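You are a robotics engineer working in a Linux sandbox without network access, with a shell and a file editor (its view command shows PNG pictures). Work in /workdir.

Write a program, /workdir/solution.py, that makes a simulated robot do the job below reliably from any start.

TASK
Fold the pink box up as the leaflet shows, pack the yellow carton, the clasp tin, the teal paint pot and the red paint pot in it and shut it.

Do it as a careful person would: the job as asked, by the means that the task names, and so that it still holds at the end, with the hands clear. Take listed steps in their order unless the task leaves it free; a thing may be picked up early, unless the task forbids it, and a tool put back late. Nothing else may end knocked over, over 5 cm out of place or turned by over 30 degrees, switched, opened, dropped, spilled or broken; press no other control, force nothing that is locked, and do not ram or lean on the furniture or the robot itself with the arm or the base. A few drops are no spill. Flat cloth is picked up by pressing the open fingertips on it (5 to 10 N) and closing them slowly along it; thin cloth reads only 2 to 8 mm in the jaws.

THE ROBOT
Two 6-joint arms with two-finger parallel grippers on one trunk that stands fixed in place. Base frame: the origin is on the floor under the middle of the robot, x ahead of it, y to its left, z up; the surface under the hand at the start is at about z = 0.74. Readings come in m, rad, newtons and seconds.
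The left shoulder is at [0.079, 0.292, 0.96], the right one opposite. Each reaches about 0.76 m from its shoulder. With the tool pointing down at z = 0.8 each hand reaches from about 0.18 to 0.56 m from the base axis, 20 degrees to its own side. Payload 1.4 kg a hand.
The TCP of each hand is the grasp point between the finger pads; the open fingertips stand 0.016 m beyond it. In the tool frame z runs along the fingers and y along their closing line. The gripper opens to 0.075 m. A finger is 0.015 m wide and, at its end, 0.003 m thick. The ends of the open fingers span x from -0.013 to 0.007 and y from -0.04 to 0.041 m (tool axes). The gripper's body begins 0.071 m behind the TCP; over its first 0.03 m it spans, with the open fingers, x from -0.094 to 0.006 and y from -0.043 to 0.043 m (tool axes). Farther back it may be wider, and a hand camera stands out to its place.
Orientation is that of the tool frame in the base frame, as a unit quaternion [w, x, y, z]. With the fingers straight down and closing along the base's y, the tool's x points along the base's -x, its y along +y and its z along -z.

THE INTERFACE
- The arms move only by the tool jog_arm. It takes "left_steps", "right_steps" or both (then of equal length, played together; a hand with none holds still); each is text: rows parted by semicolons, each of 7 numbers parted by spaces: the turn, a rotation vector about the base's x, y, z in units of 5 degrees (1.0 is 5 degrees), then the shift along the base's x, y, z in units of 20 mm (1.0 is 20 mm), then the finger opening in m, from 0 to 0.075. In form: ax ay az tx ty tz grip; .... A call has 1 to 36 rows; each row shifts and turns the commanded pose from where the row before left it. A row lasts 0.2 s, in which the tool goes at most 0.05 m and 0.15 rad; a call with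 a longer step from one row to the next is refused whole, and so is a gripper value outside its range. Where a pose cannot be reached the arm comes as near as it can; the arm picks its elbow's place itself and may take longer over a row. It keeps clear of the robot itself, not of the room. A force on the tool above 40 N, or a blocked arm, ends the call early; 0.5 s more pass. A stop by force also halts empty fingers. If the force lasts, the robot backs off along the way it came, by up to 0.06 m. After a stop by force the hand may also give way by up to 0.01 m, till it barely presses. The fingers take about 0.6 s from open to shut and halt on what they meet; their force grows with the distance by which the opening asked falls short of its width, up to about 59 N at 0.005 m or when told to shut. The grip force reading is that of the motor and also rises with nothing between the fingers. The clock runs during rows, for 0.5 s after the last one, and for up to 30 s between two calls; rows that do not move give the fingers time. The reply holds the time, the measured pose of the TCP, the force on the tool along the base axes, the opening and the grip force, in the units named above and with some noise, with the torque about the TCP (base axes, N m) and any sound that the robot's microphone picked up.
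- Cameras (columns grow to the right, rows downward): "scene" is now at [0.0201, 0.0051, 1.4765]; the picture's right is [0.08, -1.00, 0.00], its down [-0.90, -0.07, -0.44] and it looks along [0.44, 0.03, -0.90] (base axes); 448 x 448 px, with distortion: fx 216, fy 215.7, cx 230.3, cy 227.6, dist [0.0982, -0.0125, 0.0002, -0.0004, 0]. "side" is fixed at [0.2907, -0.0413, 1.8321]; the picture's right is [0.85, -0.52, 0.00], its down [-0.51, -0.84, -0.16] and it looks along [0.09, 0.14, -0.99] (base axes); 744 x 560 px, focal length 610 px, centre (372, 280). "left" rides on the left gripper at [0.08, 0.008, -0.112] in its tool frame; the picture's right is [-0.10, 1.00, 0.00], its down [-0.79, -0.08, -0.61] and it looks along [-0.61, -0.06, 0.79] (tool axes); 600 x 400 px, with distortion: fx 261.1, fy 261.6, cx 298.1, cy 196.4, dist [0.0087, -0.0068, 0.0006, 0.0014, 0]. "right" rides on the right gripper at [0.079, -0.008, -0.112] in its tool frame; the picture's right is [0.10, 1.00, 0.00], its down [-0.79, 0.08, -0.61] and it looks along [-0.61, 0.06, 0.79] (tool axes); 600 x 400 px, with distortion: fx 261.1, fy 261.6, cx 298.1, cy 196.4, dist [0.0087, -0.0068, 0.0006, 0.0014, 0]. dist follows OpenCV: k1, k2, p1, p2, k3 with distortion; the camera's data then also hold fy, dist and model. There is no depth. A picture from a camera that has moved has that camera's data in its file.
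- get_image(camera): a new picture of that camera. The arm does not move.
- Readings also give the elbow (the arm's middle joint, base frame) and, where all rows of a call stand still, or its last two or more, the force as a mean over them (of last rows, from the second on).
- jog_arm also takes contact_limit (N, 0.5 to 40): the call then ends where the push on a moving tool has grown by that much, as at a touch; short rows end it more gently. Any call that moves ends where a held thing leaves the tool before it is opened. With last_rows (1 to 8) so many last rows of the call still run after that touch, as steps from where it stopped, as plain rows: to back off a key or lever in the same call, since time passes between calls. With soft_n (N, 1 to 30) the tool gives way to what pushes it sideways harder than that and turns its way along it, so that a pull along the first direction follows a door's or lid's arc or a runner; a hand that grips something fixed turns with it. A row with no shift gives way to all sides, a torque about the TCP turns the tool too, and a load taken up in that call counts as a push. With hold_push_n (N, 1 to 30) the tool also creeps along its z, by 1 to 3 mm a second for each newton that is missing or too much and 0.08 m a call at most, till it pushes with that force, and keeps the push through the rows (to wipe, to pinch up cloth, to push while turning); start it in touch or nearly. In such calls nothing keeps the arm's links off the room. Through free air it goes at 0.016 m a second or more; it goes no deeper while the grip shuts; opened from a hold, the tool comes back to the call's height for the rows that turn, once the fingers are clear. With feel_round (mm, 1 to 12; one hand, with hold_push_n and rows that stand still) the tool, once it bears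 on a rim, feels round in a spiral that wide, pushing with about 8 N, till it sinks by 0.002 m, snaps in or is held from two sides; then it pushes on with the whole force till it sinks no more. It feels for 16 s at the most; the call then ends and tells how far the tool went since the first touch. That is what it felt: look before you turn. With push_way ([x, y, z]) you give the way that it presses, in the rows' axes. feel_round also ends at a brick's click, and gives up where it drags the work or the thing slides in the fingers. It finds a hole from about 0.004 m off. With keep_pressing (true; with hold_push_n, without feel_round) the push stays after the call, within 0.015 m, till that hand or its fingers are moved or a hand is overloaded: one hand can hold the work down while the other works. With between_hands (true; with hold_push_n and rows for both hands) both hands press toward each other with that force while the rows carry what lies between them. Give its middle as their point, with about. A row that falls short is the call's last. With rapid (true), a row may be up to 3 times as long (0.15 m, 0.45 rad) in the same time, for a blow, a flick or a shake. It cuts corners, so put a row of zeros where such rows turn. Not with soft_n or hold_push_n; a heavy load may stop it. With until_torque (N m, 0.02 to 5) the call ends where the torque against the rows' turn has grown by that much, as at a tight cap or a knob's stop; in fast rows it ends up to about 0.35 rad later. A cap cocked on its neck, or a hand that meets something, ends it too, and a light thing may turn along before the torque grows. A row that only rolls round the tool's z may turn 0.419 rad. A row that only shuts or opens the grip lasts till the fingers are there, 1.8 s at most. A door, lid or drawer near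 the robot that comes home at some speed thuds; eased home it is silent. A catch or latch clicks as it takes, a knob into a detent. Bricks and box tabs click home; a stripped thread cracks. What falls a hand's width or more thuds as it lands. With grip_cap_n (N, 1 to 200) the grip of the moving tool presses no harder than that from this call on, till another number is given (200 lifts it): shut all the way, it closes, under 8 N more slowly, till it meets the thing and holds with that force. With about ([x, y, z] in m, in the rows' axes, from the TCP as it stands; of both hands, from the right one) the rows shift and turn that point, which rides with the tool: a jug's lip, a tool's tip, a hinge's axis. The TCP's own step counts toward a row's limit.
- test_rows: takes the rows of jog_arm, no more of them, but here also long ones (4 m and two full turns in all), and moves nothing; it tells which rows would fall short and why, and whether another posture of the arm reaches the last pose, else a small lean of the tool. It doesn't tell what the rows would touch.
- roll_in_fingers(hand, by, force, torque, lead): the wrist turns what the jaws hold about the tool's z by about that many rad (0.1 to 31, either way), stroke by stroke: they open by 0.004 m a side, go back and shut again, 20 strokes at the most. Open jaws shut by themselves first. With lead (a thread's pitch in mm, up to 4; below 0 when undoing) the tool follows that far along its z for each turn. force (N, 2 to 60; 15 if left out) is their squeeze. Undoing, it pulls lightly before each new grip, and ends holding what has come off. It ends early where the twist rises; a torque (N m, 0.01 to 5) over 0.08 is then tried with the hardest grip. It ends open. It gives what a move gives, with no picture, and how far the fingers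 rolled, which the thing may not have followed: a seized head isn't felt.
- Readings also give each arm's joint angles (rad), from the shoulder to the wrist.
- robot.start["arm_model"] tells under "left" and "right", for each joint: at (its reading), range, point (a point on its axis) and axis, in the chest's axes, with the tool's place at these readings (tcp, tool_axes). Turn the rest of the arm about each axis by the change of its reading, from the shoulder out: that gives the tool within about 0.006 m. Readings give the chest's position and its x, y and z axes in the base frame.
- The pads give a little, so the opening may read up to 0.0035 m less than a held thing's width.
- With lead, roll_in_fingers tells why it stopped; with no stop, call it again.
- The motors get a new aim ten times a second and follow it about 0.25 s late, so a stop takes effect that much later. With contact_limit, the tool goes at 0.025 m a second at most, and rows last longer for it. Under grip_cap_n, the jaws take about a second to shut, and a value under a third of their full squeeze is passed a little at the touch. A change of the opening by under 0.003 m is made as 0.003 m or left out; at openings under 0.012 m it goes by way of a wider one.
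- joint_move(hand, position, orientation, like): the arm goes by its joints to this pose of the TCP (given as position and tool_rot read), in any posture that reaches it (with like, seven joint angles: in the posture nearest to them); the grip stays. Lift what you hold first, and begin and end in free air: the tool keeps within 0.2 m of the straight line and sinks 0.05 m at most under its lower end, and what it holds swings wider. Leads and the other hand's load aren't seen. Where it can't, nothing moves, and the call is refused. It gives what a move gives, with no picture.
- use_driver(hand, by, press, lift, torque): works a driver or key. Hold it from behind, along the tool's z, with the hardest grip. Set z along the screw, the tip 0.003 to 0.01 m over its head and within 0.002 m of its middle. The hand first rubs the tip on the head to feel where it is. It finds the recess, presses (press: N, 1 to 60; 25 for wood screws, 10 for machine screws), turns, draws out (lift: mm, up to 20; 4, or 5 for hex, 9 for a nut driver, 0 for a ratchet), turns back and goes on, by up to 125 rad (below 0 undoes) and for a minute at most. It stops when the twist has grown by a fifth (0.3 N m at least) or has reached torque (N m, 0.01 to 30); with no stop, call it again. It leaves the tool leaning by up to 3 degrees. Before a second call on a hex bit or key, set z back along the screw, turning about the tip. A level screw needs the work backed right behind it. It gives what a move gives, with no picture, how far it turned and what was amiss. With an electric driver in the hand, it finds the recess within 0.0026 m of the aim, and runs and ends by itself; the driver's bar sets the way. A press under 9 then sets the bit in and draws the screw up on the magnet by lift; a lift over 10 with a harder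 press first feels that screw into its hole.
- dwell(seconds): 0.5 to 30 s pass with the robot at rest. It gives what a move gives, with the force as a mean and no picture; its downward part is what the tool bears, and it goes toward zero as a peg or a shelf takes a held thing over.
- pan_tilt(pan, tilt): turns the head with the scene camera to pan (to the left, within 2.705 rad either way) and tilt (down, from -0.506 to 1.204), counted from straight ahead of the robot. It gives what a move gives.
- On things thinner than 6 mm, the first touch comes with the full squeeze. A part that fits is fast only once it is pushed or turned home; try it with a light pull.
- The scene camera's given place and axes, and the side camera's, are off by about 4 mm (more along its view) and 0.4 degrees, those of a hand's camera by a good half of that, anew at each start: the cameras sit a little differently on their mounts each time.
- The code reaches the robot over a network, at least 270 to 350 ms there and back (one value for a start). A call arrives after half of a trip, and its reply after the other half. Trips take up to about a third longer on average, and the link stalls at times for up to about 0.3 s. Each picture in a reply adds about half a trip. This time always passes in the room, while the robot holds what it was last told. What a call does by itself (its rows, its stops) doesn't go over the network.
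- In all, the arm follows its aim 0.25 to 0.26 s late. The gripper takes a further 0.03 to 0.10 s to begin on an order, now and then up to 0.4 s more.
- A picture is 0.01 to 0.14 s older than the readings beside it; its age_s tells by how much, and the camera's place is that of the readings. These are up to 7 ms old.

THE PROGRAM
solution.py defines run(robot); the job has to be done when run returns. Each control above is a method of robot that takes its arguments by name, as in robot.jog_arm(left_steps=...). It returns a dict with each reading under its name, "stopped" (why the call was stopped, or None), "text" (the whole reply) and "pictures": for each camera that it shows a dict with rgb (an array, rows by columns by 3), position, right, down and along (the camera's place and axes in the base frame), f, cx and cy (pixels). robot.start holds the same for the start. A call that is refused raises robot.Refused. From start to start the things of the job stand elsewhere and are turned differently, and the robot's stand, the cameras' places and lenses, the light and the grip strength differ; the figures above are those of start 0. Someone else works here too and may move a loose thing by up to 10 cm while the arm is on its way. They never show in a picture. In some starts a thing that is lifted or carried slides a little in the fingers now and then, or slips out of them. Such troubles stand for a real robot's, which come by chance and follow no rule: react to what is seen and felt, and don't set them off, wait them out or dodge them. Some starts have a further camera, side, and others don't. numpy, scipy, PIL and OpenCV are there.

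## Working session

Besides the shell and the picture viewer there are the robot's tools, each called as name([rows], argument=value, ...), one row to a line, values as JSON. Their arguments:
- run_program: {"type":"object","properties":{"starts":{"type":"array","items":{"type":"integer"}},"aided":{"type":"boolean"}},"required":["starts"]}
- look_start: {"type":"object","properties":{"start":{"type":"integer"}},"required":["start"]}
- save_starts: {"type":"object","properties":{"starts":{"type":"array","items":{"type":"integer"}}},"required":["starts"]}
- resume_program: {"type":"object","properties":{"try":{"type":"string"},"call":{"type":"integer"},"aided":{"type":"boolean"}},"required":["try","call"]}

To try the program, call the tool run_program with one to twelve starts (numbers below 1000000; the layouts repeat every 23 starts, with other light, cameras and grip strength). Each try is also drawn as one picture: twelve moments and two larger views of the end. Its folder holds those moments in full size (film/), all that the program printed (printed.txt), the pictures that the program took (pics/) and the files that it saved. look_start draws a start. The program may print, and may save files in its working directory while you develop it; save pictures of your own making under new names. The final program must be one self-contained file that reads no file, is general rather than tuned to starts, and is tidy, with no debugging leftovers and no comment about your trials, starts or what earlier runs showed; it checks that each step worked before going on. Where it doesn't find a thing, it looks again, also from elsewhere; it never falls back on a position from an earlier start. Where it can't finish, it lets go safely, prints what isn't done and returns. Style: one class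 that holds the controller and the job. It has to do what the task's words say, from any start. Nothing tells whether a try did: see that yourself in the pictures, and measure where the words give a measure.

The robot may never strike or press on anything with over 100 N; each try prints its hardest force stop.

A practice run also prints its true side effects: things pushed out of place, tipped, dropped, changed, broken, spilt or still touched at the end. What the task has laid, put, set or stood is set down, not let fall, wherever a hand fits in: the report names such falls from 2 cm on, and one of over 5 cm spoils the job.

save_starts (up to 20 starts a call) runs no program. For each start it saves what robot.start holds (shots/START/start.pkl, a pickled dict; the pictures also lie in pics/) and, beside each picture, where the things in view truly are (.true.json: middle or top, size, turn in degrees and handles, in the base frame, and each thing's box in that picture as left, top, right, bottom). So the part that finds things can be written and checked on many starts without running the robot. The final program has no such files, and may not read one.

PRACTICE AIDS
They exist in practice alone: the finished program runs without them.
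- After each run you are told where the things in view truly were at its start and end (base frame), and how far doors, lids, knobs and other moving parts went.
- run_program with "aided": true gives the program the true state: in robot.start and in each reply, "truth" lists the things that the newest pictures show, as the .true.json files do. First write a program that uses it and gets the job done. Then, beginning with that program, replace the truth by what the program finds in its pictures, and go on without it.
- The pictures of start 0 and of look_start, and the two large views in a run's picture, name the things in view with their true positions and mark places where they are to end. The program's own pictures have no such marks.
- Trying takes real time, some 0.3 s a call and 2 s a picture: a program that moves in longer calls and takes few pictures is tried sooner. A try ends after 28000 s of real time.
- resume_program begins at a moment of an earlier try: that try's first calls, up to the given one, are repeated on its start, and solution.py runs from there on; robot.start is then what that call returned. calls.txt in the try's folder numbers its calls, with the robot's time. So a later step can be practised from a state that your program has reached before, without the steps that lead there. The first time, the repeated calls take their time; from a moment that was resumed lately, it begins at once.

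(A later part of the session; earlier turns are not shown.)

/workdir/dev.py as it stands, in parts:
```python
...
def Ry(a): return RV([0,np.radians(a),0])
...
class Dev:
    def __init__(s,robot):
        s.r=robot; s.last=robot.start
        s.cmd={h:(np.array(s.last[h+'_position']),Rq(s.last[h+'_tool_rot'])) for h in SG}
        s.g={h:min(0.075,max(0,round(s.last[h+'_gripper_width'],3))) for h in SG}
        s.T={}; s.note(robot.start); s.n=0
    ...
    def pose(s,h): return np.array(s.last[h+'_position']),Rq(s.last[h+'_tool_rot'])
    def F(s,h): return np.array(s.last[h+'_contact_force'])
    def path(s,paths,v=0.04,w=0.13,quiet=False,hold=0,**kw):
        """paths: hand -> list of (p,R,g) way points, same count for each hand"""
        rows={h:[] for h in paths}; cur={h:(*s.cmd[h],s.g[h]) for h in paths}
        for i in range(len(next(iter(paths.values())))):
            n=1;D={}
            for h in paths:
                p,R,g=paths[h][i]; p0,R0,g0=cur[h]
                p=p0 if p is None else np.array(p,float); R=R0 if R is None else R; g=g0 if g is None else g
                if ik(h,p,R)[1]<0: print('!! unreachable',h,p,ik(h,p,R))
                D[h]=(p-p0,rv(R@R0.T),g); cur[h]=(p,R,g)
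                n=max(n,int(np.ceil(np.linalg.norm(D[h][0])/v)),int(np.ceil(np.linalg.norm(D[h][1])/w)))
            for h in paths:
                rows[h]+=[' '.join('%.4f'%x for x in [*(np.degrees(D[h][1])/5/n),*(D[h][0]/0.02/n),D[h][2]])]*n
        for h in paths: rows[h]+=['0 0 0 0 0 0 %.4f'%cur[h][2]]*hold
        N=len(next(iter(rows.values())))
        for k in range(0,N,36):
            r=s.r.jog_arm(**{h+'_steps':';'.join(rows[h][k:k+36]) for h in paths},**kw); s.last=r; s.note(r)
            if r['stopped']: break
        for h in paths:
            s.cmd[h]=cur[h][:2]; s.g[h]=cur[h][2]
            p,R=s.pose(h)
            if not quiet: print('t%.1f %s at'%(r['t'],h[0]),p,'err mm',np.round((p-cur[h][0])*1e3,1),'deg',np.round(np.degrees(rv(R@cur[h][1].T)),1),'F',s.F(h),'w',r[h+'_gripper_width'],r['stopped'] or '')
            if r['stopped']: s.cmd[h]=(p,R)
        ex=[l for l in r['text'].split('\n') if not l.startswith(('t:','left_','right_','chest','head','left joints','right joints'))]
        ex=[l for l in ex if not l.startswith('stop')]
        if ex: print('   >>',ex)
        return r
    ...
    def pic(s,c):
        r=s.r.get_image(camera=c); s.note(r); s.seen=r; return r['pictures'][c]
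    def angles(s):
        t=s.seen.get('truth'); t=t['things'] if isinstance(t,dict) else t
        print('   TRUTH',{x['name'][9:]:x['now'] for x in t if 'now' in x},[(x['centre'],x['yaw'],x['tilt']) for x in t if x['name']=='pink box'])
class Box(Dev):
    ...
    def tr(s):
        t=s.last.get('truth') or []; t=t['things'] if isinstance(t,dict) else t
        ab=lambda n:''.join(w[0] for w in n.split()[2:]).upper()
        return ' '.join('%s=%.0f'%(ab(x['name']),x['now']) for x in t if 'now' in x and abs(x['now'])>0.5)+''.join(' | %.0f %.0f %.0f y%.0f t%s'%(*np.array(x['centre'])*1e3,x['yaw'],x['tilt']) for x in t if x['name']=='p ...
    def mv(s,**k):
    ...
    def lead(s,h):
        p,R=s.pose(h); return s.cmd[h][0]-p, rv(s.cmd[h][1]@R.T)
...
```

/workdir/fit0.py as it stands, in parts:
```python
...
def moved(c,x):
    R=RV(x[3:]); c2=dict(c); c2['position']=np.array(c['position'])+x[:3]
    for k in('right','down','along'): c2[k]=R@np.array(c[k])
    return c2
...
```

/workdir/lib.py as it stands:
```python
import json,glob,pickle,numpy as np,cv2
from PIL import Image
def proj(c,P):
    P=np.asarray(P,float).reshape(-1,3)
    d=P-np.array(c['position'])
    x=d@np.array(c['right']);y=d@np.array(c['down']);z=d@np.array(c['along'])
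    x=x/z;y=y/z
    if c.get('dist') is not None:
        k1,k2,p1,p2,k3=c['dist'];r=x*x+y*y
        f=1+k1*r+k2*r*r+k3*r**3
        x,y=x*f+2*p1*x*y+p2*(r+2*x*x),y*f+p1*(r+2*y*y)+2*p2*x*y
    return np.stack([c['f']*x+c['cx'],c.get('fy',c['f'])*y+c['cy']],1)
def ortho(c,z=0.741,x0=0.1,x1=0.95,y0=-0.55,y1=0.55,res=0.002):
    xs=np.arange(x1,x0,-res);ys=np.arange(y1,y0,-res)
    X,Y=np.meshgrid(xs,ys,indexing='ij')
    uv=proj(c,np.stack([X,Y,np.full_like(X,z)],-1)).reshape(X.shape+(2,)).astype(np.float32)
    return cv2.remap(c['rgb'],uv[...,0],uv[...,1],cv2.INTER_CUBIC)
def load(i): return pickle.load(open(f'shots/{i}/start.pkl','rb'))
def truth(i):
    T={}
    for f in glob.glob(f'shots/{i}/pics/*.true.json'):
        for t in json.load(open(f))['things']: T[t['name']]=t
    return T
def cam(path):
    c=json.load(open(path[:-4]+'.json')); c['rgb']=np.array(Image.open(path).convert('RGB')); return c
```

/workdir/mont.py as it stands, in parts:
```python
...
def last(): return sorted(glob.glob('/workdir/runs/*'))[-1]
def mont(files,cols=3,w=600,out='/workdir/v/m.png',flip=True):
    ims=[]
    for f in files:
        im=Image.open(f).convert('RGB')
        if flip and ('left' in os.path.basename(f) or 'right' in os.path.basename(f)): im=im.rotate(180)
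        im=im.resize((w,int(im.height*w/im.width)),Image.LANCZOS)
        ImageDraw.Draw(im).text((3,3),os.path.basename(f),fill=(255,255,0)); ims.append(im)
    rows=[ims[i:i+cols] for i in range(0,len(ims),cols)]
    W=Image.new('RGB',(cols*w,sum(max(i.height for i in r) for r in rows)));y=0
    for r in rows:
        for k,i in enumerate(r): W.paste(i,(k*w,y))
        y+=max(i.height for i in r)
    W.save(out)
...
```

```bash
cd /workdir && mkdir -p src states && cat > src/00_head.py <<'E'
"""Folds the pink mailer box, packs the four things of the kit into it and shuts it.

Lengths are in mm, angles of the card in degrees, joint angles in rad. The world frame is the
robot's base frame lifted to the table top. The box has a frame of its own in the middle of its
floor: u runs across it, v towards the lid.
"""
import itertools
from collections import namedtuple

import cv2
import numpy as np
from scipy.optimize import least_squares
from scipy.spatial.transform import Rotation

EX, EY, EZ = np.eye(3)
ORIGIN = 740.0 * EZ
SIDE = {"left": 1, "right": -1}
OTHER = {"left": "right", "right": "left"}

# The arms.
JOINT_RANGE = np.array([[-2.58, 2.58], [-1.536, 2.059], [0.035, 3.054],
                        [-1.536, 1.536], [0.035, 3.107], [-2.059, 2.059]])
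JOINT_STIFFNESS = 1e3 * np.array([200, 200, 150, 25, 17, 10.0])
UPPER_ARM, FOREARM, WRIST, ELBOW_KINK = 264.0, 252.24, 74.0, 0.24017
WRIST_TO_TCP = np.array([44.0, 0.0, 166.3])
FINGER_END = 16.0
# Spread of an arm's errors: joint zeros, place of the shoulder, place and turn of its camera.
ARM_SPREAD = np.array([.015, .015, .015, .07, .04, .04, 25, 10, 10, 2, 2, 2, .005, .005, .005])

# The blank: each panel with its parent, a point of its crease, the way out from it, its corners.
CARD = 2.5
Panel = namedtuple("Panel", "parent crease out corners")
Aim = namedtuple("Aim", "tcp axes grip force")


def across(near_width, near, far_width, far):
    """Corners of a panel that lies across the middle line of the blank."""
    return [(-near_width, near), (near_width, near), (far_width, far), (-far_width, far)]


PANELS = {
    "floor": Panel(None, (0, 0), (0, 1), across(86.5, -71.5, 86.5, 71.5)),
    "front wall": Panel("floor", (0, -71.5), (0, -1), across(87.5, -71.5, 87.5, -116.6)),
    "wall top": Panel("front wall", (0, -116.6), (0, -1), across(84, -116.6, 84, -123.4)),
    "inner wall": Panel("wall top", (0, -123.4), (0, -1), across(84, -123.4, 81.5, -167)),
    "back wall": Panel("floor", (0, 71.5), (0, 1), across(87.5, 71.5, 87.5, 116.6)),
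    "lid": Panel("back wall", (0, 116.6), (0, 1), across(82, 116.6, 82, 250)),
    "flap": Panel("lid", (0, 250), (0, 1), across(77, 250, 66, 288)),
}
for _name, _parent, _crease, _out, _corners in [
        ("side", "floor", (86.5, 0), (1, 0), [(86.5, -68.2), (132, -68.2), (132, 68.2), (86.5, 68.2)]),
        ("front ear", "{} side", (110, -68.2), (0, -1),
         [(89.5, -68.2), (130, -68.2), (130, -106), (120, -127), (89.5, -127)]),
        ("back ear", "{} side", (110, 68.2), (0, 1),
         [(89.5, 68.2), (130, 68.2), (130, 101), (120, 121.5), (89.5, 121.5)]),
        ("wing", "lid", (82, 183), (1, 0),
         [(82, 123.5), (94, 127.5), (104, 138), (119.5, 165), (119.5, 229), (82, 244.4)]),
        ("tab", "inner wall", (48, -167), (0, -1), [(31, -167), (64.5, -167), (64, -170), (31.5, -170)])]:
    for _hand, _side in SIDE.items():
        _flip = np.array([-_side, 1])
        PANELS[f"{_hand} {_name}"] = Panel(_parent.format(_hand), _crease * _flip, _out * _flip, _corners * _flip)


class Stuck(Exception):
    """The job cannot go on."""


def turn(vector):
    """Rotation matrix of a rotation vector."""
    return cv2.Rodrigues(np.asarray(vector, float))[0]


def turn_of(matrix):
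    """Rotation vector of a rotation matrix."""
    return Rotation.from_matrix(matrix).as_rotvec()


def about(axis, degrees):
    return turn(np.asarray(axis) * np.radians(degrees))


def unit(vectors):
    return vectors / np.maximum(np.linalg.norm(vectors, axis=-1, keepdims=True), 1e-9)


def flat(point, z=0.0):
    """The point over or under the given one at height z."""
    return np.array([point[0], point[1], z], float)


def polar(degrees):
    return np.array([np.cos(np.radians(degrees)), np.sin(np.radians(degrees))])


def wrap(degrees, period=360):
    return (degrees + period / 2) % period - period / 2
E
cat > src/10_arm.py <<'E'


class BoxPacker:
    """Drives both arms, reads the cameras and does the job."""

    def __init__(self, robot):
        self.robot = robot
        self.reading = robot.start
        self.skew = {hand: np.zeros(15) for hand in SIDE}
        self.mount, self.sent, self.aim, self.lead, self.heading = {}, {}, {}, {}, {}
        for hand in SIDE:
            self.sync(hand)
            tcp, axes = self.sent[hand]
            eye, view = self.read_place(robot.start["pictures"][hand])
            self.mount[hand] = axes.T @ (eye - tcp), axes.T @ view
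        self.place = np.zeros(3)
        self.folds = dict.fromkeys(PANELS, 0.0)

    # ------------------------------------------------------------------ kinematics

    @staticmethod
    def forward(hand, q):
        """TCP, tool axes and Jacobian of an ideal arm at these joint angles."""
        side = SIDE[hand]
        radial = flat(polar(np.degrees(-side * q[0])))
        level = np.array([-radial[1], radial[0], 0])
        base = np.array([60.0, 300 * side, 220])
        shoulder = base + 20 * radial
        slopes = q[1], q[1] + q[2] - ELBOW_KINK, q[1] + q[2] + q[3]
        upper, lower, last = (radial * np.sin(a) + EZ * np.cos(a) for a in slopes)
        elbow = shoulder + UPPER_ARM * upper
        cuff = elbow + FOREARM * lower
        wrist = cuff + WRIST * last
        pivot = np.cross(last, level)
        z = last * np.sin(q[4]) - side * level * np.cos(q[4])
        x = -turn(-side * z * q[5]) @ pivot
        axes = np.column_stack([x, np.cross(z, x), z])
        tcp = wrist + axes @ WRIST_TO_TCP
        joints = np.array([-side * EZ, level, level, level, side * pivot, -side * z])
        arms = tcp - np.array([base, shoulder, elbow, cuff, wrist, wrist])
        return tcp, axes, np.hstack([np.cross(joints, arms), joints]).T

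    @staticmethod
    def inverse(hand, tcp, axes):
        """Joint angles of an ideal arm for this pose; the elbow is straight where it is too far."""
        side = SIDE[hand]
        wrist = tcp - axes @ WRIST_TO_TCP - (60, 300 * side, 220)
        radial = unit(flat(wrist))
        level = np.array([-radial[1], radial[0], 0])
        z = axes[:, 2]
        pitch = np.arctan2(z @ radial, -z[2])
        out, up = wrist @ radial - 20 - WRIST * np.sin(pitch), wrist[2] + WRIST * np.cos(pitch)
        bend = np.arccos(np.clip((out ** 2 + up ** 2 - UPPER_ARM ** 2 - FOREARM ** 2)
                                 / (2 * UPPER_ARM * FOREARM), -1, 1))
        lift = np.arctan2(out, up) - np.arctan2(FOREARM * np.sin(bend), UPPER_ARM + FOREARM * np.cos(bend))
        pivot = radial * np.cos(pitch) + EZ * np.sin(pitch)
        roll = np.arctan2(np.cross(pivot, axes[:, 0]) @ z, -pivot @ axes[:, 0])
        return np.array([-side * np.arctan2(radial[1], radial[0]), lift, bend + ELBOW_KINK,
                         np.pi - pitch - lift - bend - ELBOW_KINK,
                         np.pi / 2 + side * np.arcsin(z @ level), side * roll])

    def angles(self, hand):
        """The joint angles as they are read."""
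        tcp = 1e3 * np.array(self.reading[hand + "_position"]) - ORIGIN
        axes = Rotation.from_quat(np.roll(self.reading[hand + "_tool_rot"], -1)).as_matrix()
        return self.inverse(hand, tcp, axes)

    def true_pose(self, hand, q=None, skew=None):
        """Where the tool truly is at these readings (the present ones by default)."""
        skew = self.skew[hand] if skew is None else skew
        tcp, axes, _ = self.forward(hand, (self.angles(hand) if q is None else q) + skew[:6])
        return tcp + skew[6:9], axes

    def joints(self, hand, aim):
        """The readings at which the tool truly is at its aim."""
        return self.inverse(hand, aim.tcp - self.skew[hand][6:9], aim.axes) - self.skew[hand][:6]

    def slack(self, hand, aim):
        """How far the arm is from its joint limits and from full stretch at this aim (rad)."""
        q = self.joints(hand, aim)
        return min(*(q - JOINT_RANGE[:, 0]), *(JOINT_RANGE[:, 1] - q), (q[2] - ELBOW_KINK - 0.25) / 2)

    # ------------------------------------------------------------------ moving

    @staticmethod
    def stance(hand, out, tilt=0.0, pitch=0.0):
        """Tool axes with the jaws closing along `out`.

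        The hand leans towards `out` by `tilt` and towards its camera by `pitch`. The camera is on
        the robot's side or on the hand's own.
        """
        camera = np.cross(EZ, out)
        camera = camera * np.sign(camera @ (-1, 0.7 * SIDE[hand], 0))
        upright = np.column_stack([camera, np.cross(camera, EZ), -EZ])
        return about(np.cross(EZ, out), tilt) @ about(np.cross(EZ, camera), pitch) @ upright

    @staticmethod
    def tip_at(point, axes, grip=0.0, finger=None, force=(0, 0, 0)):
        """The aim that puts a fingertip at a point: the one on the side `finger`, else their middle."""
        shift = 0 if finger is None else np.sign(axes[:, 1] @ finger) * grip / 2
        return Aim(point - axes @ (0, shift, FINGER_END), axes, grip, np.array(force, float))

    def tip(self, hand, finger=None):
        """Where that fingertip is now."""
        tcp, axes = self.true_pose(hand)
        return tcp - self.tip_at(np.zeros(3), axes, self.opening(hand), finger).tcp

    def opening(self, hand):
        return 1e3 * self.reading[hand + "_gripper_width"]

    def sync(self, hand):
        """Takes the measured pose for the commanded one."""
        self.sent[hand] = self.forward(hand, self.angles(hand))[:2]
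        grip = self.aim[hand].grip if hand in self.aim else min(75.0, self.opening(hand))
        self.aim[hand] = Aim(*self.true_pose(hand), grip, np.zeros(3))
        self.lead[hand], self.heading[hand] = np.zeros(6), np.zeros(6)

    def rows(self, hand, aims, speed):
        """The jog rows along straight lines through the aims, each with the state it leaves."""
        rows, start, (tcp, axes), heading = [], self.aim[hand], self.sent[hand], self.heading[hand]
        before = self.joints(hand, start)
        for end in aims:
            swing = turn_of(end.axes @ start.axes.T)
            count = max(1, int(np.ceil(max(np.linalg.norm(end.tcp - start.tcp) / (0.2 * speed),
                                           np.linalg.norm(swing) / 0.14))))
            for part in np.arange(1, count + 1) / count:
                aim = Aim(start.tcp + part * (end.tcp - start.tcp), turn(part * swing) @ start.axes,
                          start.grip + part * (end.grip - start.grip), start.force + part * (end.force - start.force))
                q = self.joints(hand, aim)
                heading, before = np.clip(heading + (q - before) / 0.002, -1, 1), q
                load = self.forward(hand, q)[2][:3].T @ aim.force
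                q = q + self.lead[hand] + self.drag(hand, q, heading) + load / JOINT_STIFFNESS
                next_tcp, next_axes, _ = self.forward(hand, np.clip(q, *(JOINT_RANGE + (0.02, -0.02)).T))
                step = np.r_[np.degrees(turn_of(next_axes @ axes.T)) / 5, (next_tcp - tcp) / 20]
                split = int(max(np.linalg.norm(step[:3]) / 1.7, np.linalg.norm(step[3:]) / 2.45)) + 1
                text = " ".join(f"{x:.4f}" for x in (*step / split, aim.grip / 1e3))
                tcp, axes = next_tcp, next_axes
                rows += [(text, aim, (tcp, axes), heading)] * split
            start = end
        return rows

    def drag(self, hand, q, heading):
        return np.zeros(6)

    def move(self, paths, speed=200.0, **options):
        """Takes each hand in `paths` through its aims; tells whether they got there unhindered."""
        rows = {hand: self.rows(hand, aims, speed) for hand, aims in paths.items()}
        length = max(map(len, rows.values()))
        for own in rows.values():
            own += [(f"0 0 0 0 0 0 {own[-1][1].grip / 1e3:.4f}", *own[-1][1:])] * (length - len(own))
        for first in range(0, length, 36):
            steps = {hand + "_steps": ";".join(row[0] for row in own[first:first + 36]) for hand, own in rows.items()}
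            self.reading = self.robot.jog_arm(**steps, **options)
            for hand, own in rows.items():
                _, self.aim[hand], self.sent[hand], self.heading[hand] = own[first:first + 36][-1]
            if self.reading["stopped"] or "out of reach" in self.reading["text"]:
                for hand in rows:
                    self.sync(hand)
                return False
        return True

    def go(self, hand, *aims, **options):
        return self.move({hand: aims}, **options)

    def shifted(self, hand, shift, **changes):
        """The hand's present aim, shifted and without force."""
        aim = self.aim[hand]
        return aim._replace(**{"tcp": aim.tcp + shift, "force": np.zeros(3), **changes})

    def route(self, hand, goal, over):
        """Aims that lead to the goal by the joints, with the TCP at least `over` high on the way."""
        ends = [aim._replace(tcp=flat(aim.tcp, max(over, aim.tcp[2])), force=np.zeros(3))
                for aim in (self.aim[hand], goal)]
        first, last = (self.joints(hand, aim) for aim in ends)
        count = 1 + int(max(np.linalg.norm(ends[1].tcp - ends[0].tcp) / 35,
                            np.linalg.norm(turn_of(ends[1].axes @ ends[0].axes.T)) / 0.13))
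        aims = ends[:1] if ends[0].tcp[2] > self.aim[hand].tcp[2] + 1 else []
        for part in np.arange(1, count + 1) / count:
            tcp, axes = self.true_pose(hand, first + part * (last - first))
            height = ends[0].tcp[2] + part * (ends[1].tcp[2] - ends[0].tcp[2])
            aims.append(goal._replace(tcp=flat(tcp, height), axes=axes, force=np.zeros(3)))
        return aims + [goal]

    def travel(self, goals, over=110.0):
        """Brings each hand in `goals` to its aim through free air."""
        if not self.move({hand: self.route(hand, goal, over) for hand, goal in goals.items()}):
            raise Stuck("an arm was stopped on its way")

    def settle(self, *hands, within=0.8):
        """Makes up for what the soft joints fall short of the aim."""
        for _ in range(3):
            off = [hand for hand in hands
                   if np.linalg.norm(self.true_pose(hand)[0] - self.aim[hand].tcp) > within]
            if not off:
                return
            for hand in off:
                self.lead[hand] += np.clip(self.joints(hand, self.aim[hand]) - self.angles(hand), -0.03, 0.03)
            self.move({hand: [self.aim[hand]] for hand in off})

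    def parked(self, hand):
        return Aim(np.array([250.0, 280 * SIDE[hand], 280]), self.stance(hand, EY, pitch=20),
                   self.aim[hand].grip, np.zeros(3))

    def park(self, *hands):
        self.travel({hand: self.parked(hand) for hand in hands}, over=250)
E
cat > src/20_see.py <<'E'

    # ------------------------------------------------------------------ cameras

    @staticmethod
    def read_place(picture):
        """Place and axes of a camera as its picture tells them."""
        view = np.column_stack([picture[key] for key in ("right", "down", "along")])
        return 1e3 * np.array(picture["position"]) - ORIGIN, Rotation.from_matrix(view).as_matrix()

    def camera_pose(self, hand, q, skew=None):
        """True place and axes of a hand's camera at these readings."""
        skew = self.skew[hand] if skew is None else skew
        tcp, axes = self.true_pose(hand, q, skew)
        eye, view = self.mount[hand]
        return tcp + axes @ (eye + skew[9:12]), axes @ turn(skew[12:]) @ view

    def shoot(self, camera):
        """A new picture, with the camera's place `eye` and its axes `view` in the world frame."""
        picture = dict(self.robot.get_image(camera=camera)["pictures"][camera])
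        eye, view = self.read_place(picture)
        if camera in SIDE:
            axes = view @ self.mount[camera][1].T
            picture["q"] = self.inverse(camera, eye - axes @ self.mount[camera][0], axes)
            eye, view = self.camera_pose(camera, picture["q"])
        picture.update(eye=eye, view=view, smooth=cv2.GaussianBlur(picture["rgb"].astype(np.float32), (0, 0), 0.7))
        return picture

    @staticmethod
    def project(picture, points):
        """Pixels of world points; those behind the camera or far to its side land outside the picture."""
        seen = (points - picture["eye"]) @ picture["view"]
        x, y = np.moveaxis(seen[..., :2] / np.maximum(seen[..., 2:], 1.0), -1, 0)
        k1, k2, p1, p2, _ = picture.get("dist", np.zeros(5))
        square = np.minimum(x * x + y * y, 3.0)
        gain = 1 + k1 * square + k2 * square ** 2
        x, y = x * gain + 2 * p1 * x * y + p2 * (square + 2 * x * x), y * gain + 2 * p2 * x * y + p1 * (square + 2 * y * y)
        pixels = np.stack([picture["f"] * x + picture["cx"], picture.get("fy", picture["f"]) * y + picture["cy"]], -1)
        return np.where(seen[..., 2:] > 20, pixels, -1e4).clip(-1e4, 1e4)

    @staticmethod
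    def sample(picture, pixels):
        """Colours at a grid of pixels; black outside the picture."""
        return cv2.remap(picture["smooth"], pixels.astype(np.float32), None, cv2.INTER_LINEAR)

    def plan_view(self, picture, low, high, step, z=0.0):
        """A grid of points between two corners at height z, and the picture's colours at them."""
        x, y = np.meshgrid(np.arange(low[0], high[0], step), np.arange(low[1], high[1], step), indexing="ij")
        points = np.stack([x, y, np.full(x.shape, z)], -1)
        return points, self.sample(picture, self.project(picture, points))

    # ------------------------------------------------------------------ the model of the box

    @staticmethod
    def frames(place, folds):
        """For each panel, the turn and shift that take its points from the flat blank into the world."""
        frames = {None: (about(EZ, place[2]), flat(place, CARD / 2))}
        for name, panel in PANELS.items():
            axes, shift = frames[panel.parent]
            if folds[name]:
                bend, crease = about((panel.out[1], -panel.out[0], 0), folds[name]), flat(panel.crease)
                axes, shift = axes @ bend, shift + axes @ (crease - bend @ crease)
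            frames[name] = axes, shift
        return tuple(np.array([frames[name][k] for name in PANELS]) for k in (0, 1))

    def spot(self, u, v, z=0.0):
        """World point of a point in the box's frame."""
        return flat(self.place) + self.way(u, v, z)

    def way(self, u, v, z=0.0):
        """World direction of a direction in the box's frame."""
        return about(EZ, self.place[2]) @ (u, v, z)

    @staticmethod
    def sides(corners):
        """Start, run and outward normal of each side of a convex polygon."""
        corners = np.array(corners, float)
        runs = np.roll(corners, -1, 0) - corners
        normals = unit(runs[:, ::-1] * (1, -1))
        return corners, runs, normals * np.sign(((corners - corners.mean(0)) * normals).sum(1))[:, None]

    def first_hit(self, frames, eye, rays):
        """For each ray from the eye, the first panel that it meets (-1: none) and how far off that is."""
        hit, depth = np.full(len(rays), -1), np.full(len(rays), np.inf)
        for index, (panel, axes, shift) in enumerate(zip(PANELS.values(), *frames)):
            start, runs = (eye - shift) @ axes, rays @ axes
            reach = -start[2] / np.where(np.abs(runs[:, 2]) < 1e-6, 1e-6, runs[:, 2])
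            corners, _, normals = self.sides(panel.corners)
            inside = ((start + reach[:, None] * runs)[:, :2] @ normals.T <= (corners * normals).sum(1)).all(1)
            nearer = inside & (reach > 0) & (reach < depth)
            hit[nearer], depth[nearer] = index, reach[nearer]
        return hit, depth

    def edges(self, picture, frames):
        """The box's edges that show in a picture.

        Gives points on them as panel and place in it, their pixels, the outward normals in the
        picture, and whether the room lies behind them or more card.
        """
        found = []
        for index, panel in enumerate(PANELS.values()):
            for corner, run, normal in zip(*self.sides(panel.corners)):
                length = np.linalg.norm(run)
                found += [(index, *(corner + run * at / length), 0, *run / length, 0, *normal, 0)
                          for at in np.linspace(3, length - 3, int(length / 5)) if length > 12]
        found = np.array(found)
        owner, local = found[:, 0].astype(int), found[:, 1:4]
        axes = frames[0][owner]
        points, runs, outs = (np.einsum("nij,nj->ni", axes, found[:, k:k + 3]) for k in (1, 4, 7))
        rays = points + frames[1][owner] - picture["eye"]
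        beyond = unit(np.cross(runs, rays))
        facing = (beyond * outs).sum(1)
        beyond *= np.sign(facing)[:, None]
        local[:, 2] = CARD / 2 * np.sign((beyond * axes[:, :, 2]).sum(1))
        depth = np.linalg.norm(rays, axis=1)
        _, front = self.first_hit(frames, picture["eye"], unit(rays - beyond))
        behind, far = self.first_hit(frames, picture["eye"], unit(rays + 3.5 * beyond))
        bent = np.abs((frames[0][behind][:, :, 2] * axes[:, :, 2]).sum(1)) < 0.8
        points = self.carried(frames, owner, local)
        pixels = self.project(picture, points)
        keep = ((front > depth - 6) & (far > depth - 6) & (np.abs(facing) > 0.12)
                & ((behind < 0) | (far > depth + 14) & (behind != owner) & (bent | (points[:, 2] > 9)))
                & (pixels > 6).all(1) & (pixels < np.array(picture["rgb"].shape[1::-1]) - 7).all(1))
        along = unit(self.project(picture, points + runs) - pixels)
        normals = along[:, ::-1] * (1, -1)
        normals *= np.sign(((self.project(picture, points + beyond) - pixels) * normals).sum(1))[:, None]
        return owner[keep], local[keep], pixels[keep], normals[keep], behind[keep] < 0

    @staticmethod
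    def carried(frames, owner, local):
        return np.einsum("nij,nj->ni", frames[0][owner], local) + frames[1][owner]

    def contrast(self, picture, pixels, normals, lone, reach):
        """Offsets across each edge and how much the picture looks like that edge there (1: clearly)."""
        offsets = np.arange(-reach - 2.5, reach + 2.6, 0.5)
        colours = self.sample(picture, pixels[:, None] + normals[:, None] * offsets[:, None]) + 8
        logs = np.log(colours)
        step = logs[:, 3:-7] - logs[:, 7:-3]
        outline = (1.25 * step[..., 0] - step[..., 1]) / 0.08
        shade = np.abs(step.mean(-1)) / 0.05
        light = colours[..., 0] > 0.3 * np.percentile(picture["smooth"][::8, ::8, 0], 90)
        open_view = light[:, :-10] & light[:, 10:]
        return offsets[5:-5], np.where(lone[:, None], outline, shade) * open_view, open_view.mean(1) > 0.5

    def fit(self, picture, camera=(0, 0), place=(0, 0), folds=None, reaches=(12, 8, 5, 3, 3)):
        """Fits the model to the edges in a picture.

        `camera` and `place` give the spread of their shift and turn, `folds` that of each crease
        that may have moved. Gives the picture with its camera moved, the box's place, its folds,
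        the information on the change of all these, and the number of edge points that agree.
        """
        folds = folds or {}
        spread = np.r_[np.repeat(camera, 3), place[0], place[0], place[1], list(folds.values())]
        free = np.flatnonzero(spread)

        def state(x):
            change = np.zeros(len(spread))
            change[free] = x * spread[free]
            bent = {name: self.folds[name] + by for name, by in zip(folds, change[9:])}
            return (dict(picture, eye=picture["eye"] + change[:3], view=turn(change[3:6]) @ picture["view"]),
                    self.place + change[6:9], {**self.folds, **bent})

        x, information, agree = np.zeros(len(free)), np.eye(len(free)), 0
        for reach in reaches:
            moved, *box = state(x)
            owner, local, pixels, normals, lone = self.edges(moved, self.frames(*box))
            if len(owner) < 12:
                break
            offsets, strength, _ = self.contrast(picture, pixels, normals, lone, reach)
            strength = np.sqrt(strength.clip(0))
            best = (strength * (1 - 0.4 * (offsets / reach) ** 2))[:, 1:-1].argmax(1) + 1
            before, peak, after = (strength[np.arange(len(best)), best + k] for k in (-1, 0, 1))
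            off = offsets[best] + (0.25 * (after - before) / np.maximum(2 * peak - before - after, 1e-3)).clip(-.5, .5)
            slopes = np.zeros((len(owner), len(free)))
            for k, nudge in enumerate(0.01 * np.eye(len(free))):
                moved, *box = state(x + nudge)
                shifted = self.project(moved, self.carried(self.frames(*box), owner, local))
                slopes[:, k] = ((shifted - pixels) * normals).sum(1) / 0.01
            step, scale = np.zeros(len(free)), reach / 4
            for _ in range(6):
                weight = (peak > 0.8) * np.where(lone, 0.5, 0.2) / (scale ** 2 + (off - slopes @ step) ** 2)
                information = (slopes.T * weight) @ slopes + np.eye(len(free))
                step = np.linalg.solve(information, (slopes.T * weight) @ off - x)
            x = x + step
            agree = int(((peak > 0.8) & (np.abs(off - slopes @ step) < 1)).sum())
        return *state(x), information / np.outer(spread[free], spread[free]), agree

    # ------------------------------------------------------------------ finding the blank

    def find_blank(self):
        """Finds the flat blank with the head camera."""
        picture, step = self.shoot("scene"), 5.0
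        points, colours = self.plan_view(picture, (-80, -650), (1050, 650), step)
        red, green, blue = np.moveaxis(np.log(colours + 8), -1, 0)
        pink = (1.3 * red - 1.6 * green + 0.6 * blue).astype(np.float32)
        middle = pink[(np.abs(points[..., :2] - (480, 0)) < (180, 330)).all(-1)]
        pink = ((pink - np.percentile(middle, 30)) / np.ptp(np.percentile(middle, (30, 85)))).clip(0, 1)
        best = -np.inf
        for yaw in range(0, 360, 3):
            shape = np.zeros((129, 129), np.float32)
            for panel in PANELS.values():
                corners = np.array(panel.corners) @ about(EZ, yaw)[:2, :2].T / step + 64
                cv2.fillPoly(shape, [np.round(corners[:, ::-1]).astype(np.int32)], 1)
            shape = 2 * shape - cv2.dilate(shape, np.ones((11, 11)))
            score = cv2.matchTemplate(pink.astype(np.float32), shape, cv2.TM_CCORR) / (shape > 0).sum()
            if score.max() > best:
                row, column = np.unravel_index(score.argmax(), score.shape)
                best, self.place = score.max(), np.array([*points[row + 64, column + 64, :2], wrap(yaw)])
        _, self.place, _, _, agree = self.fit(picture, camera=(3, 0.002), place=(10, 4), reaches=(5, 3, 2))
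        return best, agree

    def survey_poses(self, hand, count=8):
        """Poses that differ well from each other and in which the hand's camera sees the blank."""
        side, picture = SIDE[hand], self.robot.start["pictures"][hand]
        owner = np.concatenate([[k] * len(panel.corners) for k, panel in enumerate(PANELS.values())])
        corners = np.array([flat(corner) for panel in PANELS.values() for corner in panel.corners])
        corners = self.carried(self.frames(self.place, self.folds), owner, corners)
        poses = []
        for x, y, z, lean, pitch, roll in itertools.product(
                (310, 390, 470, 550), (-70, 20, 110), (100, 150), (-10, 15, 40), (0, 25), (-40, 0, 90)):
            axes = about(EX, -side * lean) @ about(EY, -pitch) @ about(EZ, -side * roll) @ self.stance(hand, EY)
            aim = Aim(np.array([x, side * y, z], float), axes, 0.0, np.zeros(3))
            q, wrist = self.joints(hand, aim), aim.tcp - axes @ WRIST_TO_TCP
            eye, view = self.camera_pose(hand, q)
            pixels = self.project(dict(picture, eye=eye, view=view), corners)
            if (self.slack(hand, aim) > 0.2 and min(eye[0], wrist[0] - 40) > 200 and eye[2] > 120
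                    and max(abs(eye[1]), abs(wrist[1])) < 240
                    and ((pixels > 0) & (pixels < (600, 280))).all(1).mean() > 0.45):
                poses.append((q, aim))
        chosen = [self.joints(hand, self.aim[hand])]
        picked = []
        for _ in range(min(count, len(poses))):
            picked.append(max(poses, key=lambda pose: min(np.linalg.norm(pose[0] - q) for q in chosen)))
            chosen.append(picked[-1][0])
        order = min(itertools.permutations(range(len(picked))),
                    key=lambda tour: np.abs(np.diff([chosen[k + 1] for k in (-1, *tour, -1)], axis=0)).max(1).sum())
        return [picked[k][1] for k in order]

    def calibrate(self):
        """Learns where each hand and its camera truly are from pictures of the flat blank."""
        sights, first = [], self.place.copy()
        for hand in SIDE:
            for aim in self.survey_poses(hand):
                self.travel({hand: aim}, over=100)
                picture = self.shoot(hand)
                seen, _, _, information, agree = self.fit(picture, camera=(15, 0.06), reaches=(36, 30, 20, 12, 8, 5, 3, 3))
                if agree > 50:
                    lever = np.eye(6)
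                    lever[:3, 3:] = np.cross(np.eye(3), seen["eye"] - self.true_pose(hand)[0]).T
                    doubt = np.linalg.inv(information) + lever @ np.diag([0.8] * 3 + [0.003] * 3) ** 2 @ lever.T
                    sights.append((hand, picture["q"], self.place.copy(), seen["eye"], seen["view"],
                                   np.linalg.inv(np.linalg.cholesky(doubt))))
                    self.adjust(sights, first)
            self.park(hand)
        return sights

    def adjust(self, sights, first):
        """The arms' errors and the blank's place that explain all sights of it best."""
        def misfit(x):
            skews, place = dict(zip(SIDE, x[:30].reshape(2, 15) * ARM_SPREAD)), first + x[30:] * (6, 6, 1)
            errors = [x]
            for hand, q, assumed, eye, view, weight in sights:
                swing = about(EZ, place[2] - assumed[2])
                own_eye, own_view = self.camera_pose(hand, q, skews[hand])
                errors.append(weight @ np.r_[flat(place) + swing @ (eye - flat(assumed)) - own_eye,
                                             turn_of(swing @ view @ own_view.T)])
            return np.concatenate(errors)

        start = np.r_[self.skew["left"] / ARM_SPREAD, self.skew["right"] / ARM_SPREAD, (self.place - first) / (6, 6, 1)]
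        result = least_squares(misfit, start, loss="soft_l1", f_scale=2, max_nfev=12)
        self.place = first + result.x[30:] * (6, 6, 1)
        for hand, skew in zip(SIDE, result.x[:30].reshape(2, 15) * ARM_SPREAD):
            q = self.joints(hand, self.aim[hand])
            self.skew[hand] = skew
            self.aim[hand] = Aim(*self.true_pose(hand, q), *self.aim[hand][2:])
        return result.fun[33:].reshape(-1, 6)
E
cat > devlib.py <<'E'
"""development wrapper: builds box.py from src/, counts calls, prints truth, saves/restores state"""
import glob,pickle,os,sys,numpy as np,cv2,time,importlib.util
from PIL import Image
np.set_printoptions(precision=1,suppress=True,linewidth=220)
SRC=''.join(open(f).read() for f in sorted(glob.glob('/workdir/src/*.py')))
import types,linecache
box=types.ModuleType('box'); sys.modules['box']=box
linecache.cache['box.py']=(len(SRC),None,SRC.splitlines(True),'box.py')
exec(compile(SRC,'box.py','exec'),box.__dict__)
from box import *
AB={'left side':'LS','right side':'RS','left front ear':'LFE','right front ear':'RFE','left back ear':'LBE','right back ear':'RBE','front wall':'FW','wall top':'WT','inner wall':'IW','back wall':'BW','lid':'LID','left wing':'LW','right wing':'RW','flap':'FL'}
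class Proxy:
    def __init__(s,robot): s.r=robot; s.start=robot.start; s.n=0; s.T={}; s.Refused=robot.Refused; s.note(robot.start); s.t=robot.start['t']; s.said=None
    def note(s,r):
        t=r.get('truth') or []
        s.fresh=t['things'] if isinstance(t,dict) else t
        for x in s.fresh: s.T[x['name'].replace('pink box ','').replace('lid wing','wing').replace('lid flap','flap')]=x
    def __getattr__(s,k):
        def f(**kw):
            r=getattr(s.r,k)(**kw); s.n+=1; s.note(r); s.t=r.get('t',s.t); s.last=r
            ex=[l for l in r['text'].split('\n') if l and not l.startswith(('t:','left_','right_','chest','head','left joints','right joints','stops so far'))]
            if ex and k!='get_image': print('   >> #%d'%s.n,' | '.join(ex)[:260])
            return r
        return f
class Dev(BoxPacker):
    def __init__(s,robot):
        p=Proxy(robot); s.log=[]
        if robot.start['t']>0.5:
            q=np.r_[robot.start['left_joint angles'],robot.start['right_joint angles']]
            fs=glob.glob('/workdir/states/%d_*.pkl'%round(robot.start['t']))+glob.glob('/workdir/states/%d_*.pkl'%(round(robot.start['t'])-1))
            d,f=min((np.abs(pickle.load(open(f,'rb'))['q']-q).max()-1e-12*os.path.getmtime(f),f) for f in fs)
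            st=pickle.load(open(f,'rb')); s.__dict__.update(st['d']); p.n=st['n']; p.T={**st['T'],**p.T}; p.start=dict(robot.start,pictures=st['pics'])
            s.robot=p; s.reading=robot.start; print('resumed',st['name'],'#',p.n,'dq %.4f'%d)
        else: super().__init__(p)
    def mark(s,name):
        s.reading=s.robot.dwell(seconds=0.5)
        d={k:v for k,v in s.__dict__.items() if k not in('robot','reading','log')}
        pics={k:dict(v,rgb=np.broadcast_to(np.uint8(0),v['rgb'].shape)) for k,v in s.robot.start['pictures'].items()}
        pickle.dump(dict(d=d,n=s.robot.n,name=name,T=s.robot.T,pics=pics,q=np.r_[s.reading['left_joint angles'],s.reading['right_joint angles']]),open('/workdir/states/%d_%d.pkl'%(round(s.reading['t']),time.time_ns()),'wb'))
        print('== MARK',name,'call',s.robot.n,'t%.0f'%s.robot.t,s.tr())
    def tr(s):
        now={x['name'] for x in s.robot.fresh}; T=s.robot.T
        o=' '.join('%s=%.0f'%(a,T[k]['now']) for k,a in AB.items() if k in T and T[k]['name'] in now and abs(T[k]['now'])>1.5)
        b=T.get('pink box')
        return o+(' | %.0f %.0f %.0f y%.0f t%s'%(*np.array(b['centre'])*1e3-ORIGIN,b['yaw'],b['tilt']) if b and 'pink box' in now else '')
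    def loc(s,p): return about(EZ,-s.place[2])@(p-flat(s.place))
    def show(s,*hands,tag='',finger=None):
        o=[]
        for h in hands:
            o.append('%s tip %s err %s F %s w%.0f'%(h[0],s.loc(s.tip(h,finger)),about(EZ,-s.place[2])@(s.true_pose(h)[0]-s.aim[h].tcp),np.round(about(EZ,-s.place[2])@s.reading[h+'_contact_force']).astype(int),s.opening(h)))
        print('#%d %s'%(s.robot.n,tag),*o,s.tr())
    def draw(s,picture,place,folds):
        im=picture['rgb'].copy(); _,_,px,_,lone=s.edges(picture,s.frames(place,folds))
        for u,l in zip(px,lone): cv2.circle(im,tuple(int(round(v)) for v in u),1,(0,200,0) if l else (0,0,255),-1)
        return im
    def shoot(s,camera):
        p=super().shoot(camera); s.last_pic=None
        pickle.dump(dict(pic={k:v for k,v in p.items() if k!='smooth'},place=s.place,folds=s.folds,T=s.robot.T,fresh=[x['name'] for x in s.robot.fresh],cam=camera,aim=s.aim),open('shot_%03d.pkl'%s.robot.n,'wb'))
        return p
def loadshot(f):
    d=pickle.load(open(f,'rb')); d['pic']['smooth']=cv2.GaussianBlur(d['pic']['rgb'].astype(np.float32),(0,0),0.7); return d
def bare():
    b=Dev.__new__(Dev); b.place=np.zeros(3); b.folds=dict.fromkeys(PANELS,0.0); return b
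def sheet(ims,cols=3,out='/workdir/v/m.png',scale=1):
    ims=[cv2.resize(i,(600,int(i.shape[0]*600/i.shape[1]))) if i.shape[1]!=600 else i for i in ims]; h=max(i.shape[0] for i in ims)
    ims=[np.pad(i,((0,h-i.shape[0]),(0,0),(0,0))) for i in ims]; ims+=[ims[0]*0]*(-len(ims)%cols)
    im=np.vstack([np.hstack(ims[i:i+cols]) for i in range(0,len(ims),cols)])
    Image.fromarray(cv2.resize(im,None,fx=scale,fy=scale,interpolation=cv2.INTER_AREA)).save(out)
E
cat > t0.py <<'E'
from devlib import *
import dev,stiff,lib
b=bare(); rng=np.random.default_rng(0)
for h in SIDE:
    q=np.array([.3,.4,1.4,1.1,1.2,.7])+rng.normal(0,.2,6)
    p,R,J=b.forward(h,q); p0,R0,J0=stiff.fk(h,q)
    print(abs(p+ORIGIN-p0*1e3).max(),abs(R-R0).max(),abs(J[:3]-J0[:3]*1e3).max(),abs(J[3:]-J0[3:]).max(),abs(b.inverse(h,p,R)-q).max())
    print(b.stance(h,EY)-dev.DOWN, abs(b.stance(h,EY,pitch=20)-dev.Ry(-20)@dev.DOWN).max())
class Fake:
    Refused=Exception
    def __init__(s,i,pic=None): s.start=lib.load(i); s.pic=pic
    def get_image(s,camera): return dict(pictures={camera:s.pic or s.start['pictures'][camera]},text='')
os.chdir('/tmp')
for i in range(3):
    log=pickle.load(open(f'/workdir/runs/016_start{i}/cal.pkl','rb'))
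    b=Dev(Fake(i,log[0][1])); t=time.time(); r=b.find_blank(); T=lib.truth(i) if 0 else None
    print(i,r,b.place,time.time()-t); t=time.time(); P=b.survey_poses('left'); print(len(P),time.time()-t)
E
python3 t0.py
```

```text
1.1368683772161603e-13 1.1102230246251565e-16 1.1368683772161603e-13 1.1102230246251565e-16 2.220446049250313e-16
[[0. 0. 0.]
 [0. 0. 0.]
 [0. 0. 0.]] 1.1102230246251565e-16
1.1368683772161603e-13 2.220446049250313e-16 1.9895196601282805e-13 2.220446049250313e-16 2.220446049250313e-16
[[0. 0. 0.]
 [0. 0. 0.]
 [0. 0. 0.]] 1.1102230246251565e-16Traceback (most recent call last):
  File "/workdir/t0.py", line 16, in <module>
    b=Dev(Fake(i,log[0][1])); t=time.time(); r=b.find_blank(); T=lib.truth(i) if 0 else None
          ~~~~^^^^^^^^^^^^^
  File "/workdir/t0.py", line 11, in __init__
    def __init__(s,i,pic=None): s.start=lib.load(i); s.pic=pic
                                        ~~~~~~~~^^^
  File "/workdir/lib.py", line 18, in load
    def load(i): return pickle.load(open(f'shots/{i}/start.pkl','rb'))
                                    ~~~~^^^^^^^^^^^^^^^^^^^^^^^^^^^^^
FileNotFoundError: [Errno 2] No such file or directory: 'shots/0/start.pkl'
```

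```bash
cd /workdir && sed -i "s#f'shots/#f'/workdir/shots/#g" lib.py && python3 t0.py | tail -6; python3 -c "
import lib
for i in range(3): print(lib.truth(i)['pink box'])"
```

```text
0 (np.float64(0.862496114024654), 279) [428.9333  20.2702 -59.0488] 0.43553853034973145
8 0.633446216583252
1 (np.float64(0.9022079093887252), 276) [460.1707  32.1303 -91.6764] 0.38962554931640625
8 0.6445622444152832
2 (np.float64(0.8770009913250114), 278) [ 426.6087 -106.273   -71.146 ] 0.3827061653137207
8 0.6487386226654053
{'name': 'pink box', 'centre': [0.428, 0.017, 0.741], 'size': [0.173, 0.143, 0.003], 'yaw': -59.0, 'tilt': 0, 'foot_top_z': [0.74, 0.743], 'box': [112, 25, 287, 186]}
{'name': 'pink box', 'centre': [0.461, 0.035, 0.741], 'size': [0.173, 0.143, 0.003], 'yaw': -91.0, 'tilt': 0, 'foot_top_z': [0.74, 0.743], 'box': [173, 136, 284, 206]}
{'name': 'pink box', 'centre': [0.422, -0.108, 0.741], 'size': [0.173, 0.143, 0.003], 'yaw': -71.0, 'tilt': 0, 'foot_top_z': [0.74, 0.743], 'box': [139, 116, 280, 207]}
```

```bash
cd /workdir && python3 - <<'E'
s=open('devlib.py').read()
s=s.replace("    def loc(s,p)","""    def move(s,paths,**k):
        ok=super().move(paths,**k)
        for h in paths: s.log.append((h,s.joints(h,s.aim[h]),s.inverse(h,*s.sent[h]),s.angles(h),s.heading[h].copy(),s.aim[h].force,s.lead[h].copy(),s.reading[h+'_contact_force']))
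        pickle.dump(s.log,open('moves.pkl','wb'))
        return ok
    def loc(s,p)""")
open('devlib.py','w').write(s)
E
cat > solution.py <<'E'
import sys; sys.path.insert(0,'/workdir')
from devlib import *
class X(Dev):
    def fit(s,picture,**k):
        r=super().fit(picture,**k); s.ims.append(s.draw(r[0],r[1],r[2])); s.ag.append(r[4]); return r
    def adjust(s,*a):
        s.res=super().adjust(*a); return s.res
def run(robot):
    d=X(robot); d.ims=[]; d.ag=[]
    d.park('left','right'); d.robot.pan_tilt(pan=0,tilt=1.0)
    print(d.find_blank(),d.place); d.calibrate(); print(d.ag,d.place,d.robot.T['pink box']['centre'],d.robot.T['pink box']['yaw'])
    for h in SIDE: print(h,np.degrees(d.skew[h][:6]),d.skew[h][6:12],np.degrees(d.skew[h][12:]))
    print(np.sqrt((d.res**2).mean(1))); sheet(d.ims[1:],4,'cal.png',0.75); del d.ims
    d.mark('cal')
E
```

```text
(no output)
```

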